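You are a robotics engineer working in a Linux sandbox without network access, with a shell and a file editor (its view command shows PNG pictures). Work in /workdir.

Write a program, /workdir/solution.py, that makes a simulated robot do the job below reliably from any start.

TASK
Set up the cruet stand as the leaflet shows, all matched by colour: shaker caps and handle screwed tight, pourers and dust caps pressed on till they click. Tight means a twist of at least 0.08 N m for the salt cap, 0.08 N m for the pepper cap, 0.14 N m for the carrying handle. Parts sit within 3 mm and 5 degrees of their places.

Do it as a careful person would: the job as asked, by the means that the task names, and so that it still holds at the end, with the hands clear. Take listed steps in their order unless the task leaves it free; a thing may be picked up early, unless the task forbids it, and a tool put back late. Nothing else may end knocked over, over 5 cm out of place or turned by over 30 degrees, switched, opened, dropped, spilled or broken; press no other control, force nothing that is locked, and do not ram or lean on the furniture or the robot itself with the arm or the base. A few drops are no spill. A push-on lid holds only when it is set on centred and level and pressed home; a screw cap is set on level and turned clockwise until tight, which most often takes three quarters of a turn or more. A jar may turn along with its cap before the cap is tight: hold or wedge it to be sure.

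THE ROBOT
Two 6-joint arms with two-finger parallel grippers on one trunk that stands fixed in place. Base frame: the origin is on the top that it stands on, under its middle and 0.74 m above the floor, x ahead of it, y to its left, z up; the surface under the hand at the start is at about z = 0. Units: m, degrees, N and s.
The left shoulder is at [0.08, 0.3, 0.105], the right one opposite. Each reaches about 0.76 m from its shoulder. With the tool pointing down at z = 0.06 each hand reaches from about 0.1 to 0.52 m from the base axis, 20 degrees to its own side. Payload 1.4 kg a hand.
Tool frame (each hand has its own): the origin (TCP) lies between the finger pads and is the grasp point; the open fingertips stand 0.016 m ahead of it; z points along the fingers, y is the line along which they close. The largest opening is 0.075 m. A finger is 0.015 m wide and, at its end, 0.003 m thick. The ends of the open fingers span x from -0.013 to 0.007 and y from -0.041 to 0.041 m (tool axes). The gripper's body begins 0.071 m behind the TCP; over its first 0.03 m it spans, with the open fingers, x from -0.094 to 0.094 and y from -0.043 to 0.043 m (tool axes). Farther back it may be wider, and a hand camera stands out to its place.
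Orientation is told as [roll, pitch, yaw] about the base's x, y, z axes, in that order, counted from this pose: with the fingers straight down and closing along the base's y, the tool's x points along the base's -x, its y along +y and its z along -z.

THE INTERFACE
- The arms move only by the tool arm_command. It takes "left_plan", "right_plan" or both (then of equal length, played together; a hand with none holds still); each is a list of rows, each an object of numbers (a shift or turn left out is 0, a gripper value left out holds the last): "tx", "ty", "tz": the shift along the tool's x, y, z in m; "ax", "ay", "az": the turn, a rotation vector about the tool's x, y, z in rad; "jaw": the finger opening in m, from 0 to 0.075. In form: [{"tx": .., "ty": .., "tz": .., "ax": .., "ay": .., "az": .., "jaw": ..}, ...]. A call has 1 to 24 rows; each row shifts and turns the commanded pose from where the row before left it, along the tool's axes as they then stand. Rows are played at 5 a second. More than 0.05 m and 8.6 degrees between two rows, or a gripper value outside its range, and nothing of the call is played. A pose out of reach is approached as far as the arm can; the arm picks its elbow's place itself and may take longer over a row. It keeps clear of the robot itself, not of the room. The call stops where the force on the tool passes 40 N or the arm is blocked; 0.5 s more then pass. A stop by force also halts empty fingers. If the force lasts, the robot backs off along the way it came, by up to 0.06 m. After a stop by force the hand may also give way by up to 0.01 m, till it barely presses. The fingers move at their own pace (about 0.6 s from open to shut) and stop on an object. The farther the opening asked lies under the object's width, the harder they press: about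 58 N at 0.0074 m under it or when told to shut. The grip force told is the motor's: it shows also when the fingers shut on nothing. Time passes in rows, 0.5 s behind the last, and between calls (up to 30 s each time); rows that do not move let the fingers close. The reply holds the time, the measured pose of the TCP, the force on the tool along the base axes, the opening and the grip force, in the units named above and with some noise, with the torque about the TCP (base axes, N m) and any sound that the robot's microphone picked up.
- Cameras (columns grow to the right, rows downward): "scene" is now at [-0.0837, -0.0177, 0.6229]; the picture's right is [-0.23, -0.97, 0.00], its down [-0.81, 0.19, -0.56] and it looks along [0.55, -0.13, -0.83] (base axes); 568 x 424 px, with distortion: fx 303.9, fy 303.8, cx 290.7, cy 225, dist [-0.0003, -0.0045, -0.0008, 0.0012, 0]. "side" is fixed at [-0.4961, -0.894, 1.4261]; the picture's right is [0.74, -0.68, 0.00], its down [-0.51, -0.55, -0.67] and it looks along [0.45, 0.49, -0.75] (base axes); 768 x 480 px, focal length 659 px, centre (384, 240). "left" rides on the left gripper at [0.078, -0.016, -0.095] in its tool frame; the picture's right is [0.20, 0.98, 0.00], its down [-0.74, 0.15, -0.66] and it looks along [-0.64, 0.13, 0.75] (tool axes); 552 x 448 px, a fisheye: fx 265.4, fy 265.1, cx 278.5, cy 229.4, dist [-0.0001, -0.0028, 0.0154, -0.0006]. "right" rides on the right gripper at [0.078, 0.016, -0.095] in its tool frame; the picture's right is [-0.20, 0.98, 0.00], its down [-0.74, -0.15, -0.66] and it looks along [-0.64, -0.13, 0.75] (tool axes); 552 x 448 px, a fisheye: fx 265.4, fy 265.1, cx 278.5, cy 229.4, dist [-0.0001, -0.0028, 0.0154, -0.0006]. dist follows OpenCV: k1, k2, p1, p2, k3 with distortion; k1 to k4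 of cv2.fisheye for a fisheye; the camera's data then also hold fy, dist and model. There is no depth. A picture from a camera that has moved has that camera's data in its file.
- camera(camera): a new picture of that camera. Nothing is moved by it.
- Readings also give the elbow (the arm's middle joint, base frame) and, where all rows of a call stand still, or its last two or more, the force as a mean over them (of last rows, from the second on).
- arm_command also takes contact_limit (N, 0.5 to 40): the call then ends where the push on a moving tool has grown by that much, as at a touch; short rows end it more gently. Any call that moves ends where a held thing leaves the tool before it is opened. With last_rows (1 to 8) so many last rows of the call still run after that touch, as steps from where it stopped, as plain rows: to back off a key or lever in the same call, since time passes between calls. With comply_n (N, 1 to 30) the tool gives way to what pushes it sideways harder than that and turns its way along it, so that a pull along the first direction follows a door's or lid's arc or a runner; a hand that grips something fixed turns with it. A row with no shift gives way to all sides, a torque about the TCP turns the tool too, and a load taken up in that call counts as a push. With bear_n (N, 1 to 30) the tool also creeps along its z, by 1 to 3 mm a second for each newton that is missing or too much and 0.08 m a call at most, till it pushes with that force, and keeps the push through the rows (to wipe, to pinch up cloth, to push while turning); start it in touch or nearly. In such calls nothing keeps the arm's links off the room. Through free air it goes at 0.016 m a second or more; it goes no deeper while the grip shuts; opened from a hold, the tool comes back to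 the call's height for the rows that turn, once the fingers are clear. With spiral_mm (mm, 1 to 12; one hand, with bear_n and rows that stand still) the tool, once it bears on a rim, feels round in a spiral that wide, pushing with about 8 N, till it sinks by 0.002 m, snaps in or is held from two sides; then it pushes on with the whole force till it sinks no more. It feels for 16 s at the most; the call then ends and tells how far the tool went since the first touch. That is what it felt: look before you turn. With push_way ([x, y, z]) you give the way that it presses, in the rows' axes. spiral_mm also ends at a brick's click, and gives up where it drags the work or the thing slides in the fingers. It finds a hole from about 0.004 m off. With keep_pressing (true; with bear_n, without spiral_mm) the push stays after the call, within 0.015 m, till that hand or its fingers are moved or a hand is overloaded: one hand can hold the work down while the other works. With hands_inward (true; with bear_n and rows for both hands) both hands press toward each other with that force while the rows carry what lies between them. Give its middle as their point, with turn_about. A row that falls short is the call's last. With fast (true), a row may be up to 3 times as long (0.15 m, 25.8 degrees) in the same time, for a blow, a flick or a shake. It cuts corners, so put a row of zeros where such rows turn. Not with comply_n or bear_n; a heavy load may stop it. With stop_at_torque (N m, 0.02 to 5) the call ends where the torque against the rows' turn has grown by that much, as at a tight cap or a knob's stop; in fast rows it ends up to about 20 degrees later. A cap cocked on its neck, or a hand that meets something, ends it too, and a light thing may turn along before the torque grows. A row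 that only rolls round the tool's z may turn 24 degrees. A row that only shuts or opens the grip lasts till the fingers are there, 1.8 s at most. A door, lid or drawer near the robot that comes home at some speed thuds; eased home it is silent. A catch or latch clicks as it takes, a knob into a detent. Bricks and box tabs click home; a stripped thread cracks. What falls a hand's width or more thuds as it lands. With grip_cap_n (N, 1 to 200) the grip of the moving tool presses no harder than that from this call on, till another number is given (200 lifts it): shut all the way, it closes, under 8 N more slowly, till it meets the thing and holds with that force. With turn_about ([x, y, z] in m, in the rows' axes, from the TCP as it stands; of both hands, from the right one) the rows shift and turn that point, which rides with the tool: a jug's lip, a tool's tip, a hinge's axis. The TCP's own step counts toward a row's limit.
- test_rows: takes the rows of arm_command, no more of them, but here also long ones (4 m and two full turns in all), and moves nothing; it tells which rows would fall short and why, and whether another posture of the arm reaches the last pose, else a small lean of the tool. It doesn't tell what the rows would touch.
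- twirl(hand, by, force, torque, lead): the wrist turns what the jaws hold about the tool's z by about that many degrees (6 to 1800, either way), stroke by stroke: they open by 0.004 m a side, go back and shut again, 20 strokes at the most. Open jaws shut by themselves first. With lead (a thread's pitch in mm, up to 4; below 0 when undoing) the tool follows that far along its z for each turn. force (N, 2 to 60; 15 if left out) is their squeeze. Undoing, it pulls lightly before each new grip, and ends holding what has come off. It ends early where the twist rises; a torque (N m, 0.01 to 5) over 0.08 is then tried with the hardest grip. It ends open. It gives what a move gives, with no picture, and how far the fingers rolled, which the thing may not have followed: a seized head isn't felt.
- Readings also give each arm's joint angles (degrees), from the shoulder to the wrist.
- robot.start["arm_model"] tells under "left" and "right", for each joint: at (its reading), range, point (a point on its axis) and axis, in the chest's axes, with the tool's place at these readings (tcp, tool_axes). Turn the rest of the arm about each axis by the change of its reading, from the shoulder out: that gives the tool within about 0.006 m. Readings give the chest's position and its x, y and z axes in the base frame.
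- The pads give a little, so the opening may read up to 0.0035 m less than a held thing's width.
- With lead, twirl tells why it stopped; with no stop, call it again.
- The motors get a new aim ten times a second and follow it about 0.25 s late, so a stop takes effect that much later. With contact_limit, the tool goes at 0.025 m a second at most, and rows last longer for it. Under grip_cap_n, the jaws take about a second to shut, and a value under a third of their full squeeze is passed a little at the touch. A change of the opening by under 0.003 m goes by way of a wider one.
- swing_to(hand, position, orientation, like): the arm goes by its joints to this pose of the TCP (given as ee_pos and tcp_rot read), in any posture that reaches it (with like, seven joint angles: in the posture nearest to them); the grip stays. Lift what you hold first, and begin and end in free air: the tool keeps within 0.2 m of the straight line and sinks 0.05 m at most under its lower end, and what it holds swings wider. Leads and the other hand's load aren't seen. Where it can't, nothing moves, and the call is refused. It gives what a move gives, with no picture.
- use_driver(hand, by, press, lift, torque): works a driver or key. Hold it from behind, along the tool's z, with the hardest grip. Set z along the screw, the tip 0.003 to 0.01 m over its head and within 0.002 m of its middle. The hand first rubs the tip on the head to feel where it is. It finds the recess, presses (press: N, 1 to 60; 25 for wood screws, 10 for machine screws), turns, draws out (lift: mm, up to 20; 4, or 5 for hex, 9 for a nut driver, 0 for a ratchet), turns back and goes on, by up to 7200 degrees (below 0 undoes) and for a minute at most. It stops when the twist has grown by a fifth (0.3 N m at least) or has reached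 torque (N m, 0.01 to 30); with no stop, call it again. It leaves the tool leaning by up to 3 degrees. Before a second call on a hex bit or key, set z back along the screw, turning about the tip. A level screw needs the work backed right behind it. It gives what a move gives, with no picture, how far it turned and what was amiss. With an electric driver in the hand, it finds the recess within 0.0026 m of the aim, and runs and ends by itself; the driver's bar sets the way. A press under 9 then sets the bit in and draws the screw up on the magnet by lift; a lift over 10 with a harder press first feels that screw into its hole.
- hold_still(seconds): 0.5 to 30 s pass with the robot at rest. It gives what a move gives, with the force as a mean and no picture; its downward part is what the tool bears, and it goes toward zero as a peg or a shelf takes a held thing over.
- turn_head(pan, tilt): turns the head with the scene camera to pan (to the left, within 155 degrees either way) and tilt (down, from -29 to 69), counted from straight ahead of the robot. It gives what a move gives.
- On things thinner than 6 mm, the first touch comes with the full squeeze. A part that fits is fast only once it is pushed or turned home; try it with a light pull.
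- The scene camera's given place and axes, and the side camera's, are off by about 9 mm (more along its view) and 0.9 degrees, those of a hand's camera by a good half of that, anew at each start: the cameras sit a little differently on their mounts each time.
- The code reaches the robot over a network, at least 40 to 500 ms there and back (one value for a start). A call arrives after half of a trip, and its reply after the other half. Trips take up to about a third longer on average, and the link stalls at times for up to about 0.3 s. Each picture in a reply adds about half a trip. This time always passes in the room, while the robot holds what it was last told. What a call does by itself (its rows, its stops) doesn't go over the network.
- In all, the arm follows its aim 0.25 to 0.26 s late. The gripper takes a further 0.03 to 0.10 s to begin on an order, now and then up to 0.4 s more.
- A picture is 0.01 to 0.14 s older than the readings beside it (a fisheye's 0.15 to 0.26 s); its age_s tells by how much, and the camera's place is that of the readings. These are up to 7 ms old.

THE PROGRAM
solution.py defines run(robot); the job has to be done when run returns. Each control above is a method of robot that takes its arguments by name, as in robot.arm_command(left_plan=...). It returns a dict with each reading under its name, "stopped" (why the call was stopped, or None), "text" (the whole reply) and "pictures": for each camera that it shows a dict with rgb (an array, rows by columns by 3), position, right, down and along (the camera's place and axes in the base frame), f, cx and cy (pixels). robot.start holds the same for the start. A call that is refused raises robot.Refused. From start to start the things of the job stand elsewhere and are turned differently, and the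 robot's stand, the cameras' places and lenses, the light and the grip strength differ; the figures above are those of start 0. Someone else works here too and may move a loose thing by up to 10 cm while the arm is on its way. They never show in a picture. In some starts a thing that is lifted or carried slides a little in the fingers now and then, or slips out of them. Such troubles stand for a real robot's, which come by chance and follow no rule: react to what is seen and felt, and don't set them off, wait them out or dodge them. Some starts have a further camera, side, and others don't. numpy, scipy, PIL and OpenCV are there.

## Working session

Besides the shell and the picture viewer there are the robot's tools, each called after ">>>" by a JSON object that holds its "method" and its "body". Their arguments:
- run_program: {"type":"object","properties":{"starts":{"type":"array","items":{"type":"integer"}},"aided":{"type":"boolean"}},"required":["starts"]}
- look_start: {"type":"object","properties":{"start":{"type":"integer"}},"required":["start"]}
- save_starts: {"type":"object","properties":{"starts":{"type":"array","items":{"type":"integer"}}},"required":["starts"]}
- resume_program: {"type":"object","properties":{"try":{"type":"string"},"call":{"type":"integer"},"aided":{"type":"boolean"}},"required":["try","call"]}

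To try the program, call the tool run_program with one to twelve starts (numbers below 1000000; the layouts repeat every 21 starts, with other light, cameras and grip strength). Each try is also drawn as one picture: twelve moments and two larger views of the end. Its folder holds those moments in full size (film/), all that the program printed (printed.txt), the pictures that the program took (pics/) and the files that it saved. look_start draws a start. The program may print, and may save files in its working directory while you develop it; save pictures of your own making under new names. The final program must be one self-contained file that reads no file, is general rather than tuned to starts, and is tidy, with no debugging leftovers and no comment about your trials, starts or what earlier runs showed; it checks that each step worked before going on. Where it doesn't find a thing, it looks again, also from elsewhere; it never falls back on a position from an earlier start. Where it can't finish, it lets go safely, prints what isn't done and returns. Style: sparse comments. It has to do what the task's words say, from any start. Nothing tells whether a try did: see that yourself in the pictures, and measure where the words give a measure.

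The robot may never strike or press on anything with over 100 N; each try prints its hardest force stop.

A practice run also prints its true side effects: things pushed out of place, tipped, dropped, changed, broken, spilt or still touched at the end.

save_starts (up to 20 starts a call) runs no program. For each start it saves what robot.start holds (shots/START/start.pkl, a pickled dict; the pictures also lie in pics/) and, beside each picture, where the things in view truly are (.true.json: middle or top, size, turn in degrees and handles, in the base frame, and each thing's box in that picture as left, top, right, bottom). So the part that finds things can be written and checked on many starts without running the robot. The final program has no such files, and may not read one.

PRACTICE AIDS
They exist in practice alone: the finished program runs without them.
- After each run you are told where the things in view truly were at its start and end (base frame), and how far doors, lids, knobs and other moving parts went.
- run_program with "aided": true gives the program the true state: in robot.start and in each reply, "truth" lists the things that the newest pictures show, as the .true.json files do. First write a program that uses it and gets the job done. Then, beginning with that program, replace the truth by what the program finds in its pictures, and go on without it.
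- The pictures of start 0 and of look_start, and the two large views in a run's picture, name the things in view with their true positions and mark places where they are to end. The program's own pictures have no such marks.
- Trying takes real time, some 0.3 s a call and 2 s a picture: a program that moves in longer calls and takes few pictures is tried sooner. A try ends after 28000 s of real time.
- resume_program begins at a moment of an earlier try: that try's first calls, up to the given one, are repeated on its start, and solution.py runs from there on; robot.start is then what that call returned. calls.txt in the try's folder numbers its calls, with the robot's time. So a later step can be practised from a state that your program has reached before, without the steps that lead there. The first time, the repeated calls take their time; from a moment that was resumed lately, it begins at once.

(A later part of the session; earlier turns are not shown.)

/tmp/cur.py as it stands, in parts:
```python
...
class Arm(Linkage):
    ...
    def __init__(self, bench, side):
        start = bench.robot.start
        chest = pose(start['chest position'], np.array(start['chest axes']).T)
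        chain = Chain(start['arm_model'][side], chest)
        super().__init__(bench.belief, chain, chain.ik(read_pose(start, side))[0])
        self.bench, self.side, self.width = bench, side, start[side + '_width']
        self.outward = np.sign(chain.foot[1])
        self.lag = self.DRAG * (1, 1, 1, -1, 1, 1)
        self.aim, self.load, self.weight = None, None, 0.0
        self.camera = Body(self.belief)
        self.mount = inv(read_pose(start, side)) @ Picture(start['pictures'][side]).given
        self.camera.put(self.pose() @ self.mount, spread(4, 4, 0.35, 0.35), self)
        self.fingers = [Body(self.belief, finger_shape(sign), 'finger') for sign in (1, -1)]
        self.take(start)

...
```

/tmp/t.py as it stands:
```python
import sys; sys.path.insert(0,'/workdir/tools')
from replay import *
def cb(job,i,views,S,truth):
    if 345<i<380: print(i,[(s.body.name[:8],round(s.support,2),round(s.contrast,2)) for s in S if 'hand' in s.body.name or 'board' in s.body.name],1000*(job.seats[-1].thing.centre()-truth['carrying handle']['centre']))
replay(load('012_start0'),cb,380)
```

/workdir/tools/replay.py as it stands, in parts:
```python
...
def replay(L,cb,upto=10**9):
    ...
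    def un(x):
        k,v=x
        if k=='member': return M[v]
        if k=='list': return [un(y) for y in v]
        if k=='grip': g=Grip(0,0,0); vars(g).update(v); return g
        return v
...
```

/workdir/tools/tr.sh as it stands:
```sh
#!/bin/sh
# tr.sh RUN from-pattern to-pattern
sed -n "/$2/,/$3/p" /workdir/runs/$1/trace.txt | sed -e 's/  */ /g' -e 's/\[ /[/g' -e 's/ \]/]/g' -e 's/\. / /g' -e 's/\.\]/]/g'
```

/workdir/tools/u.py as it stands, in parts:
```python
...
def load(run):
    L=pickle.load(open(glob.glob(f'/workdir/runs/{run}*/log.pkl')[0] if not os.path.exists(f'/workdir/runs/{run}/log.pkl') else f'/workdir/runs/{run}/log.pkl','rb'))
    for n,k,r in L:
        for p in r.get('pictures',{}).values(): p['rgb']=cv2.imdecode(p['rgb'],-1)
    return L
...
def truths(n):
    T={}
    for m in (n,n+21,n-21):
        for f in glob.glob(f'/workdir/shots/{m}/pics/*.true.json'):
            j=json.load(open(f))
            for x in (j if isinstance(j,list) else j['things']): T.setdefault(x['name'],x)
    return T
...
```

View /workdir/start0/pics/000_scene.png

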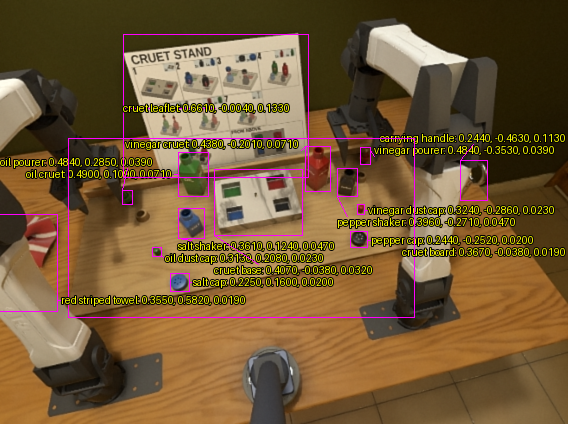

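```bash
cd /workdir/tools && sed -i 's/Grip(0,0,0);/Grip(0,0,0,0);/' replay.py && cat > lay.py <<'E'
from u import *
names=['oil cruet','vinegar cruet','salt shaker','pepper shaker','oil pourer','vinegar pourer','oil dust cap','vinegar dust cap','salt cap','pepper cap','carrying handle']
print(names)
for n in range(21):
    T=truths(n); b=np.array(T['cruet base']['centre'][:2])
    s=[]
    for k in names:
        if k not in T: s.append('?'); continue
        t=T[k]; c=np.array(t['centre']); 
        s.append('%d,%d%s%s'%(*(1000*(c[:2]-b)), '' if t['foot_top_z'][0]>.0105 and t['foot_top_z'][0]<.0135 else ' z%d'%(1000*t['foot_top_z'][0]), '' if t['tilt']==0 else ' T%d'%t['tilt']))
    print(n,(1000*b).astype(int),' | '.join(s), 'yaw',T['carrying handle']['yaw'] if 'carrying handle' in T else '')
E
python3 lay.py; time python3 /tmp/t.py
```

```text
['oil cruet', 'vinegar cruet', 'salt shaker', 'pepper shaker', 'oil pourer', 'vinegar pourer', 'oil dust cap', 'vinegar dust cap', 'salt cap', 'pepper cap', 'carrying handle']
0 [407 -38] 83,147 | 31,-163 | -45,162 | -10,-233 | 77,322 | 77,-315 | -93,246 | -82,-247 | -181,198 | -162,-214 | -162,-425 yaw -2.0
1 [407  12] 76,190 | 0,-188 | -19,228 | -63,-214 | 66,304 | 61,-314 | -114,305 | -112,-307 | -163,209 | -144,-239 | -156,-390 yaw -55.0
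2 [357 -38] 62,196 | 35,-166 | -51,225 | -54,-165 | 49,340 | -13,-232 | -114,295 | -90,-321 | -180,129 | -232,-135 z0 | -174,-551 z-15 T93 yaw -180.0
3 [407 -88] 74,210 | 12,-150 | -53,228 | -56,-182 | 10,335 | 20,-285 z14 | -74,318 | -117,-271 | -134,138 | -235,-124 z0 | -201,-352 yaw -153.0
4 [357 -38] 45,143 | 42,-158 | -83,134 | -45,-258 | -17,218 | 70,-341 | -99,270 | -99,-364 | -183,171 | -212,-174 z-4 T37 | -118,-447 z0 yaw -162.0
5 [407 -38] 68,159 | 65,-220 | -79,221 | -59,-146 | -5,323 | -11,-236 | -97,328 | -108,-285 | -225,131 z0 | -142,-204 | -251,-383 z0 yaw -130.0
6 [407 -88] 75,217 | 8,-159 | -78,168 | -60,-190 | 40,354 | 70,-229 | -127,275 | -98,-236 | -188,214 | -184,-125 | -329,-344 z-6 T92 yaw 94.0
7 [407  12] 66,225 | 68,-147 | -42,138 | -19,-174 | 60,296 | 85,-334 | -76,333 | -90,-211 | -141,219 | -127,-137 | -175,-390 yaw -31.0
8 [407 -38] 1,185 | 28,-235 | -74,216 | -77,-181 | 83,235 | -1,-373 | -99,270 | -122,-312 | -145,202 | -154,-226 | -210,-438 z0 yaw 108.0
9 [407  12] 3,218 | 13,-168 | -59,214 | -60,-190 | 71,247 | 54,-240 | -134,237 | -88,-341 | -166,137 | -183,-220 | -161,-414 yaw 13.0
10 [407  12] 15,168 | 84,-237 | -60,190 | -59,-217 | 80,257 | 6,-343 | -99,269 | -99,-270 | -122,226 | -140,-91 | -162,-389 yaw 44.0
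11 [407  12] 33,160 | 7,-175 | -72,155 | -52,-248 | 77,279 | 57,-337 | -105,288 | -99,-270 | -129,196 | -235,-204 z0 | -309,-455 z-6 T92 yaw -85.0
12 [407  12] 2,158 | 26,-204 | -75,152 | -79,-150 | -15,230 | 30,-347 | -114,228 | -122,-270 | -226,188 z0 | -198,-205 | -175,-400 yaw 175.0
13 [407  12] 40,190 | 0,-171 | -45,139 | -60,-190 | 71,275 | 57,-250 | -133,214 | -99,-270 | -261,132 z0 T180 | -217,-136 z-3 T25 | -115,-405 yaw 109.0
14 [407  12] 12,142 | 78,-214 | -60,190 | -36,-176 | 20,243 | 32,-322 | -104,254 | -77,-340 | -224,162 z0 | -165,-133 | -214,-360 z0 yaw 47.0
15 [407 -88] 72,145 | 5,-171 | -46,202 | -33,-258 | 79,278 | 0,-359 | -75,311 | -89,-295 | -127,213 | -133,-228 | -186,-427 yaw -129.0
16 [357 -38] 6,189 | 74,-145 | -84,170 | -10,-141 | 11,346 | 71,-294 | -103,318 | -99,-270 | -135,265 | -152,-120 | -144,-315 yaw 153.0
17 [407 112] 11,144 | 50,-214 | -20,213 | -27,-159 | 81,268 | 20,-285 z14 | -81,237 | -96,-300 | -129,195 | -234,-210 z0 | -244,-323 z0 yaw 174.0
18 [407  12] 55,223 | 9,-213 | -59,209 | -17,-143 | 38,349 | 71,-304 | -107,249 | -99,-270 | -177,231 | -172,-93 | -122,-391 yaw 172.0
19 [407  12] 57,178 | 83,-211 | -36,193 | -49,-144 | 34,363 | 64,-272 | -117,303 | -125,-258 | -186,193 | -180,-157 | -199,-364 yaw -1.0
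20 [407  12] 7,183 | -15,-219 | -76,207 | -80,-200 | 6,246 | 85,-307 | -114,349 | -133,-235 | -181,159 | -149,-130 | -186,-412 yaw -47.0
347 [('board', np.float64(0.74), np.float64(0.0))] [-2.83 -8.44 -0.08]
350 [('board', np.float64(0.04), np.float64(0.0)), ('carrying', np.float64(0.49), np.float64(0.56))] [-3.1  -8.43  0.13]
352 [('board', np.float64(0.54), np.float64(0.0)), ('carrying', np.float64(0.47), np.float64(0.51))] [-3.22 -8.42  0.11]
354 [('board', np.float64(0.47), np.float64(0.0)), ('carrying', np.float64(0.44), np.float64(0.49))] [-3.31 -8.54  0.14]
357 [('board', np.float64(0.77), np.float64(0.0)), ('carrying', np.float64(0.51), np.float64(0.55))] [-3.87 -8.17  0.76]
362 [('carrying', np.float64(0.66), np.float64(0.76)), ('board', np.float64(0.69), np.float64(0.0)), ('carrying', np.float64(0.59), np.float64(0.52))] [ 2.58 -7.25 -2.12]
368 [('carrying', np.float64(0.66), np.float64(0.75)), ('board', np.float64(0.7), np.float64(0.0)), ('carrying', np.float64(0.62), np.float64(0.54))] [ 3.02 -6.42 -1.84]
375 [('carrying', np.float64(0.67), np.float64(0.73)), ('board', np.float64(0.63), np.float64(0.0)), ('carrying', np.float64(0.6), np.float64(0.47))] [ 2.33 -6.59 -2.02]
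379 [('carrying', np.float64(0.7), np.float64(0.76)), ('board', np.float64(0.68), np.float64(0.0)), ('carrying', np.float64(0.59), np.float64(0.54))] [ 2.79 -6.73 -1.32]
real	0m13.813s
user	0m25.749s
sys	0m0.230s
```

```bash
cd /workdir && sh tools/tr.sh 012_start0 '== salt cap' '== oil cruet' | cut -c1-190 | awk 'NR<14 || NR>40' | head -70
```

```text
[55 87s] == salt cap left 20 
[57 93s] reach miss [-1.4 -0.9 41.5] 
[59 96s] reach miss [0.3 -1.8 -0] 
[60 99s] width 34.4 34.8 
[73 121s] settle left 0.3 entry miss [0.8 0.3] tilt 1.1 yaw -0.5 h 5.8 | est [-0.3 -0.6 12.8] t1.8 y-135.5 true [-2 -2 13] t2 y-133
[74 124s] in 8 | est [-0.7 -1 5.9] t0.9 y-135.5 true [-2 -1 6] t1 y-133
[75 126s] down | est [-0.7 0.4 1.8] t0.4 y-135.4 true [0 0 2] t1 y-132
[77 126s] looked | est [0.2 1.4 2.7] t1.0 y-135.3 true [0 0 2] t1 y-132
[80 137s] turn 20 lag [0 0.3 -0] M 0.1 Fz -2.3 w 34.4 | est [0.6 0.4 1.9] t0.3 y-155.3 true [0 0 2] t1 y-152
[81 139s] turn 40 lag [0.1 0.3 -0.3] M 0.1 Fz -1.7 w 34.4 | est [1.4 0.1 2] t0.3 y-175.0 true [0 0 2] t1 y-172
[82 141s] turn 60 lag [0.1 0.6 -0.2] M 0.1 Fz -1.4 w 34.4 | est [1 -0.5 1.8] t0.6 y164.9 true [-1 0 2] t1 y168
[86 148s] reach miss [2.6 -1.9 2.1] 
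[88 151s] reach miss [-0.1 3.1 5.8] 
[128 222s] turn 390 lag [-0.3 -0 -0.3] M 0.1 Fz 3.8 w 34.4 | est [0.9 0.6 -0.8] t0.3 y-165.2 true [0 0 -1] t0 y-159
[129 224s] turn 410 lag [-0.5 0 -0.4] M 0.1 Fz 2.7 w 34.4 | est [0.9 0.6 -1.4] t0.5 y174.8 true [0 0 -1] t0 y-178
[130 226s] turn 430 lag [-0.2 0.3 -0.2] M 0.2 Fz 0.9 w 34.4 | est [0.7 0.9 -1.7] t0.4 y154.6 true [0 0 -2] t1 y162
[131 228s] turn 450 lag [-0.3 0.4 -0] M 0.1 Fz 0.6 w 34.4 | est [0.9 0.8 -1.8] t0.5 y134.5 true [-1 0 -2] t1 y141
[132 230s] turn 470 lag [-0.7 0.2 -0] M 0.1 Fz -0.3 w 34.4 | est [1.2 0.5 -2.2] t0.7 y114.5 true [0 0 -2] t0 y122
[136 237s] reach miss [4.2 -0.4 1.7] 
[138 240s] reach miss [-0.4 2.8 4.4] 
[140 242s] reach miss [-0.4 -0.4 -5.6] 
[142 245s] reach miss [2.5 0.2 2.4] 
[144 248s] reach miss [-2.3 -0.8 -3.5] 
[147 254s] width 34.4 34.8 
[148 256s] turn 490 lag [-0.1 0.3 0] M 0.2 Fz 6.2 w 34.4 | est [0.6 0.3 -2.5] t0.3 y93.6 true [0 0 -2] t0 y102
[149 258s] turn 510 lag [-0.5 0.1 -0.3] M 0.1 Fz 6.0 w 34.4 | est [0.7 0.2 -2.5] t0.5 y73.9 true [0 0 -2] t0 y82
[150 259s] turn 530 lag [-0.3 0.1 -0.2] M 0.1 Fz 7.6 w 34.4 | est [0.7 0.6 -2.7] t0.3 y53.9 true [0 0 -2] t0 y62
[151 261s] turn 550 lag [-0.5 -0 -0.2] M 0.1 Fz 3.9 w 34.4 | est [0.9 0.6 -2.9] t0.5 y33.8 true [0 0 -3] t0 y42
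[152 263s] turn 570 lag [-0.2 0.5 -0.3] M 0.1 Fz -0.6 w 34.4 | est [1.1 0.6 -3.1] t0.5 y14.0 true [0 0 -3] t0 y22
[153 265s] turn 590 lag [-0.3 0.3 -0.3] M 0.1 Fz 0.1 w 34.4 | est [1.4 0.6 -3.4] t0.4 y-6.1 true [0 0 -3] t0 y2
[154 267s] turn 610 lag [-0.5 0.5 -0.1] M 0.1 Fz 0.4 w 34.4 | est [1.4 0.7 -3.9] t0.7 y-26.3 true [0 0 -3] t0 y-18
[158 274s] reach miss [4.7 -0.5 0.5] 
[160 277s] reach miss [-0.4 3.6 5.6] 
[162 280s] reach miss [-0.3 -0.1 -3] 
[164 283s] reach miss [0.8 0.8 -0.3] 
[165 285s] width 34.0 34.8 
[166 287s] turn 630 lag [-0.2 0.2 -0] M 0.1 Fz 6.8 w 34.0 | est [1 0.7 -3.8] t0.3 y-46.4 true [0 0 -3] t1 y-39
[167 289s] turn 650 lag [-0.2 0.3 -0.1] M 0.1 Fz 7.2 w 34.0 | est [1.4 0.6 -4] t0.3 y-66.3 true [0 0 -3] t0 y-59
[168 291s] turn 670 lag [-0.3 0.2 -0.1] M 0.1 Fz 6.6 w 34.0 | est [1.6 0.1 -4.4] t0.3 y-86.3 true [0 0 -4] t0 y-78
[169 293s] turn 690 lag [-0.3 0.2 -0.1] M 0.1 Fz 0.9 w 34.0 | est [1.8 -0.1 -4.4] t0.4 y-106.3 true [0 0 -4] t0 y-98
[170 295s] turn 710 lag [-0.2 0.5 -0.1] M 0.1 Fz 0.3 w 34.0 | est [1.3 -0.1 -4.9] t0.5 y-126.3 true [0 0 -4] t0 y-118
[171 297s] turn 730 lag [-0.2 0.5 -0.1] M 0.1 Fz -1.2 w 34.0 | est [1.3 -0.4 -5] t0.5 y-146.3 true [0 0 -4] t0 y-138
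[172 299s] turn 750 lag [-0.5 0.4 0.2] M 0.1 Fz 0.2 w 34.0 | est [1.1 -0.7 -5.2] t0.6 y-166.6 true [0 0 -4] t0 y-158
[176 306s] reach miss [3.5 -0.1 -0] 
[178 309s] reach miss [-2.6 1.9 1.7] 
[180 312s] reach miss [0.4 1.6 -0.5] 
[181 314s] width 34.0 34.8 
[182 316s] turn 770 lag [-0.4 -0.3 -0.3] M 0.1 Fz 6.4 w 34.0 | est [0.2 -0.4 -4.1] t0.5 y173.6 true [0 -1 -4] t1 y-179
[183 318s] turn 790 lag [-0.4 -0.1 -0.1] M 0.2 Fz 6.8 w 34.0 | est [0.4 0.2 -4.5] t0.4 y153.4 true [0 0 -5] t0 y162
[184 320s] turn 810 lag [-0.3 -0.1 -0.3] M 0.1 Fz 7.2 w 34.0 | est [0.7 0.5 -4.7] t0.3 y133.6 true [0 0 -5] t0 y142
[185 322s] turn 830 lag [-0.6 -0.1 -0.3] M 0.1 Fz 1.2 w 34.0 | est [0.8 0.2 -5.1] t0.6 y113.7 true [0 0 -5] t0 y122
[186 324s] turn 850 lag [-0.4 0.2 -0.2] M 0.1 Fz -0.1 w 34.0 | est [1 0.9 -5.4] t0.5 y93.6 true [0 0 -5] t0 y102
[187 326s] turn 870 lag [-0.7 0.3 -0.1] M 0.1 Fz -0.2 w 34.0 | est [1.1 0.4 -5.5] t0.8 y73.5 true [0 0 -5] t0 y82
[188 328s] turn 890 lag [-0.9 0.1 -0.3] M 0.1 Fz 0.1 w 34.0 | est [1.4 0.4 -6] t0.9 y53.7 true [0 0 -5] t0 y63
[192 335s] reach miss [3.8 -0.2 1.2] 
[194 338s] reach miss [-0.6 3.3 4.1] 
[196 341s] reach miss [0.3 0.7 -2] 
[198 344s] reach miss [-1.1 -1.4 -4.3] 
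[200 347s] reach miss [2.4 1.9 5.3] 
[203 352s] width 34.4 34.8 
[204 354s] turn 910 lag [-0.2 -0.1 -1.2] M 0.4 Fz 6.2 w 34.4 | est [0.2 0.2 -5.8] t0.3 y34.7 true [0 0 -6] t0 y48
[205 356s] turn 930 lag [0.1 0.7 -2] M 0.4 Fz 6.3 w 34.4 | est [4.1 -0.3 -6.2] t0.8 y15.4 true [0 0 -6] t0 y47
[206 358s] turn 950 lag [0.2 0.3 -2.2] M 0.4 Fz 6.5 w 34.4 | est [4.5 -1.5 -6.9] t0.4 y-4.4 true [0 0 -6] t0 y47
[207 360s] turn 970 lag [0 -0.1 -2.3] M 0.4 Fz 0.8 w 34.4 | est [2.6 -1 -7.5] t0.1 y-24.3 true [0 0 -6] t0 y47
[208 362s] turn 990 lag [-0.1 -0.1 -2.1] M 0.5 Fz 0.2 w 34.4 | est [1.7 -0.8 -7.3] t0.1 y-44.5 true [0 0 -6] t0 y47
[209 364s] turn 1010 lag [0.5 0.1 -2.2] M 0.6 Fz 0.4 w 34.4 | est [1.5 -4.6 -7.2] t0.5 y-64.3 true [0 0 -6] t0 y47
[210 366s] turn 1030 lag [-1 0.1 -2.5] M 0.6 Fz 0.3 w 34.2 | est [1.3 0.4 -7.5] t1.0 y-84.1 true [0 0 -6] t0 y47
[211 367s] turn 1040 lag [-0.8 -0.2 -1.5] M 0.4 Fz 0.1 w 34.4 | est [0.2 -1.5 -7.5] t0.8 y-95.0 true [0 0 -6] t0 y47
[216 375s] reach miss [3.3 0.7 -1.4] 
[218 378s] reach miss [-1.6 2.9 3.6] 
```

```bash
cd /workdir/tools && python3 - <<'E'
from u import *
for run in ('012_start0','012_start1'):
    L=load(run)
    print(run,[k for k in L[30][2]], [k for k in L[31][2]])
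    for i,(n,k,r) in enumerate(L):
        if r.get('heard') or r.get('stopped'): print(i,n,repr(r.get('heard')),repr(r.get('stopped')),[l for l in r['text'].split('\n') if 'hear' in l])
L=load('012_start0')
print([k for k in L[1][2]], L[1][2]['text'][:300])
print(L[0][2]['arm_model']['left']['range'])
E
```

```text
012_start0 ['stopped', 'text', 'taken', 'truth', 'pictures', 'overlay'] ['stopped', 'text', 'time_s', 'left_ee_pos', 'left_tcp_rot', 'left_wrist_force', 'left_torque', 'left_width', 'left_gripper_force', 'left_joint angles', 'left_elbow', 'right_ee_pos', 'right_tcp_rot', 'right_wrist_force', 'right_torque', 'right_width', 'right_gripper_force', 'right_joint angles', 'right_elbow', "left joints allow a turn about the tool's z of", 'chest position', 'chest axes', 'head pan, tilt', 'truth', 'pictures']
227 arm_command None 'stopped in row 5 (left hand): the held thing left the tool; the commanded pose is now the measured one' []
333 arm_command 'snap' None ['heard: snap']
341 arm_command None 'stopped in row 4 (left hand): the arm was blocked; the commanded pose is now the measured one' []
012_start1 ['stopped', 'text', 'time_s', 'left_ee_pos', 'left_tcp_rot', 'left_wrist_force', 'left_torque', 'left_width', 'left_gripper_force', 'left_joint angles', 'left_elbow', 'right_ee_pos', 'right_tcp_rot', 'right_wrist_force', 'right_torque', 'right_width', 'right_gripper_force', 'right_joint angles', 'right_elbow', "right joints allow a turn about the tool's z of", 'chest position', 'chest axes', 'head pan, tilt', 'truth', 'pictures', 'events'] ['stopped', 'text', 'taken', 'truth', 'pictures', 'overlay']
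298 arm_command 'snap' None ['heard: snap']
338 arm_command 'thud' None ['heard: thud']
['stopped', 'text', 'taken', 'truth', 'pictures'] taken
[[-148.0, 173.0], [-88.0, 118.0], [0.0, 0.0], [2.0, 175.0], [-88.0, 88.0], [2.0, 178.0], [-118.0, 118.0]]
```

```bash
cd /workdir && sh tools/tr.sh 012_start0 '== oil cruet' 'XXXX' | cut -c1-170 | awk 'NR<62' | grep -v 'reach miss'; cd tools; python3 - <<'E'
from u import *
L=load('012_start0')
for i in range(325,345):
    n,k,r=L[i]; print(i,n,r.get('heard'),r.get('time_s'),r.get('left_wrist_force'),r.get('left_width'))
E
```

```text
[232 399s] == oil cruet left 30 
[241 415s] width 45.9 46.0 
[254 435s] settle left 0.5 entry miss [-0.1 0.8] tilt 0.8 yaw 0.2 h 2.5 | est [-1.4 -0.7 20.5] t0.9 y90.2 true [-2 -1 20] t1 y179
[255 438s] in 8 | est [-1 0.5 19.1] t0.9 y90.3 true [-2 -1 19] t1 y179
[256 441s] down | est [0.4 0.6 2.6] t0.7 y90.3 true [-1 -1 2] t0 y179
[258 441s] looked | est [-0.5 -0.5 3.1] t0.4 y90.2 true [-1 -1 2] t0 y179
[263 445s] released | est [-0.5 -0.4 0.5] t0.3 y90.2 true [0 -1 0] t0 y179
[263 445s] == oil pourer left 30 
[271 460s] POOR VIEW 0 0.40 
[274 466s] width 25.0 26.0 
[289 490s] settle left 1.2 entry miss [0.3 -0.9] tilt 0.6 yaw -0.3 h 10.1 | est [-1.8 0.9 24.1] t1.2 y164.7 true [-2 1 23] t1 y167
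[290 493s] in 8 | est [-0.6 -0.4 9.5] t1.0 y164.6 true [0 0 9] t2 y167
[291 496s] down | est [2 -0.7 6.4] t1.4 y164.9 true [2 0 5] t0 y166
[293 496s] looked | est [2.8 -0.5 6.4] t3.0 y164.9 true [2 0 5] t0 y166
[295 500s] push 5 [-8.0, 4.7, 1.4] | est [0.3 0.1 4.4] t0.8 y164.7 true [1 0 5] t2 y166
[296 501s] push 10 [-0.6, 0.6, 11.9] | est [-0.5 -0.1 3] t0.5 y164.7 true [1 0 5] t2 y166
[297 503s] push 15 [-1.1, 0.1, 16.2] | est [-0.7 0.7 2.3] t0.3 y164.8 true [1 0 5] t2 y166
[298 504s] push 20 [-2.9, 1.8, 19.0] | est [-2.1 1.3 0.2] t0.3 y164.8 true [1 0 4] t2 y166
[299 505s] push 25 [-2.5, 2.1, 22.5] | est [-2.6 1.6 -6.1] t1.4 y164.8 true [1 0 4] t2 y166
[300 507s] push 30 [2.3, -2.5, 27.9] | est [-3.2 2.5 -6.9] t1.6 y164.8 true [1 1 4] t2 y166
[305 511s] released | est [-0.2 -0.4 1.8] t0.3 y165.0 true [-1 0 1] t0 y167
[305 511s] == oil dust cap left 40 
[310 522s] width 14.6 13.8 
[323 542s] settle left 0.4 entry miss [1.6 1.5] tilt 0.2 yaw 0.3 h 0.7 | est [-2.3 -0.5 13.7] t0.3 y-104.7 true [-4 0 14] t2 y-111
[331 555s] settle left 0.3 entry miss [0.3 0] tilt 0.7 yaw -0.4 h 7.8 | est [-1.6 1 20.8] t1.3 y-105.4 true [-3 1 21] t3 y-112
[332 558s] in 8 | est [-1.1 0.7 11.3] t0.6 y-105.3 true [-1 1 12] t1 y-111
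[333 560s] TEXT None heard: snap ['heard'] 
[333 560s] down | est [1 -1.7 -0.5] t0.5 y-105.3 true [-1 0 -0] t2 y-110
[335 560s] looked | est [1 -0.4 0.1] t0.9 y-105.0 true [-1 0 -0] t2 y-110
[337 564s] push 5 [-5.1, 4.0, -1.5] | est [-1.2 0.5 -2.3] t0.1 y-105.1 true [0 0 -0] t1 y-110
[338 565s] push 10 [-3.3, 2.6, 3.4] | est [-1.9 1.2 -3.6] t0.6 y-105.2 true [0 0 -0] t1 y-110
[339 566s] push 15 [-0.6, -0.9, 12.6] | est [-3 2 -5.3] t1.0 y-105.2 true [0 0 -0] t1 y-110
[340 568s] push 20 [-1.5, 3.0, 16.4] | est [-3.1 2.6 -6.4] t1.3 y-105.1 true [0 0 -0] t1 y-110
[341 570s] TEXT stopped in row 4 (left hand): the arm was blocked; the commanded pose is now the measured one stops so far: 1 / stopped in row 4 (left hand): the arm was 
[341 570s] push 25 [-0.5, 1.1, 2.0] | est [-0.7 0.6 -2.4] t0.4 y-105.0 true [0 0 -0] t1 y-110
[342 570s] TEXT None stops so far: 1 [] 
[343 571s] TEXT None stops so far: 1 [] 
[344 572s] TEXT None stops so far: 1 [] 
[345 574s] TEXT None stops so far: 1 [] 
[347 574s] released | est [-0.1 0.6 -1.7] t0.7 y-104.8 true [0 0 -0] t0 y-110
[347 574s] == carrying handle right 70 
[348 581s] TEXT None stops so far: 1 [] 
[349 582s] TEXT None stops so far: 1 [] 
[350 582s] POOR VIEW 0 0.00 
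[351 585s] TEXT None stops so far: 1 [] 
[352 585s] POOR VIEW 0 0.00 
[353 589s] TEXT None stops so far: 1 [] 
[354 589s] POOR VIEW 0 0.00 
325 arm_command None 546.9 [-1.3, -0.4, 0.4] 0.0146
326 arm_command None 548.8 [4.0, -4.1, 3.6] 0.0146
327 arm_command None 550.8 [2.1, -2.0, 0.9] 0.0146
328 arm_command None 552.7 [3.8, -3.0, 3.0] 0.0146
329 arm_command None 554.7 [2.9, -2.6, 2.2] 0.0146
330 camera None None None None
331 camera None None None None
332 arm_command None 558.0 [-4.8, 1.9, -1.5] 0.0146
333 arm_command snap 560.4 [6.7, -4.3, 6.8] 0.0146
334 camera None None None None
335 camera None None None None
336 arm_command None 562.4 [2.6, -1.0, 3.5] 0.014
337 arm_command None 563.8 [-5.1, 4.0, -1.5] 0.014
338 arm_command None 565.2 [-3.3, 2.6, 3.4] 0.014
339 arm_command None 566.5 [-0.6, -0.9, 12.6] 0.014
340 arm_command None 567.9 [-1.5, 3.0, 16.4] 0.014
341 arm_command None 569.8 [-0.5, 1.1, 2.0] 0.014
342 swing_to None 570.5 [-1.9, 1.6, -0.4] 0.014
343 arm_command None 571.3 [-0.7, 0.9, -1.5] 0.014
344 arm_command None 572.2 [-1.3, 2.0, -1.3] 0.0281
```

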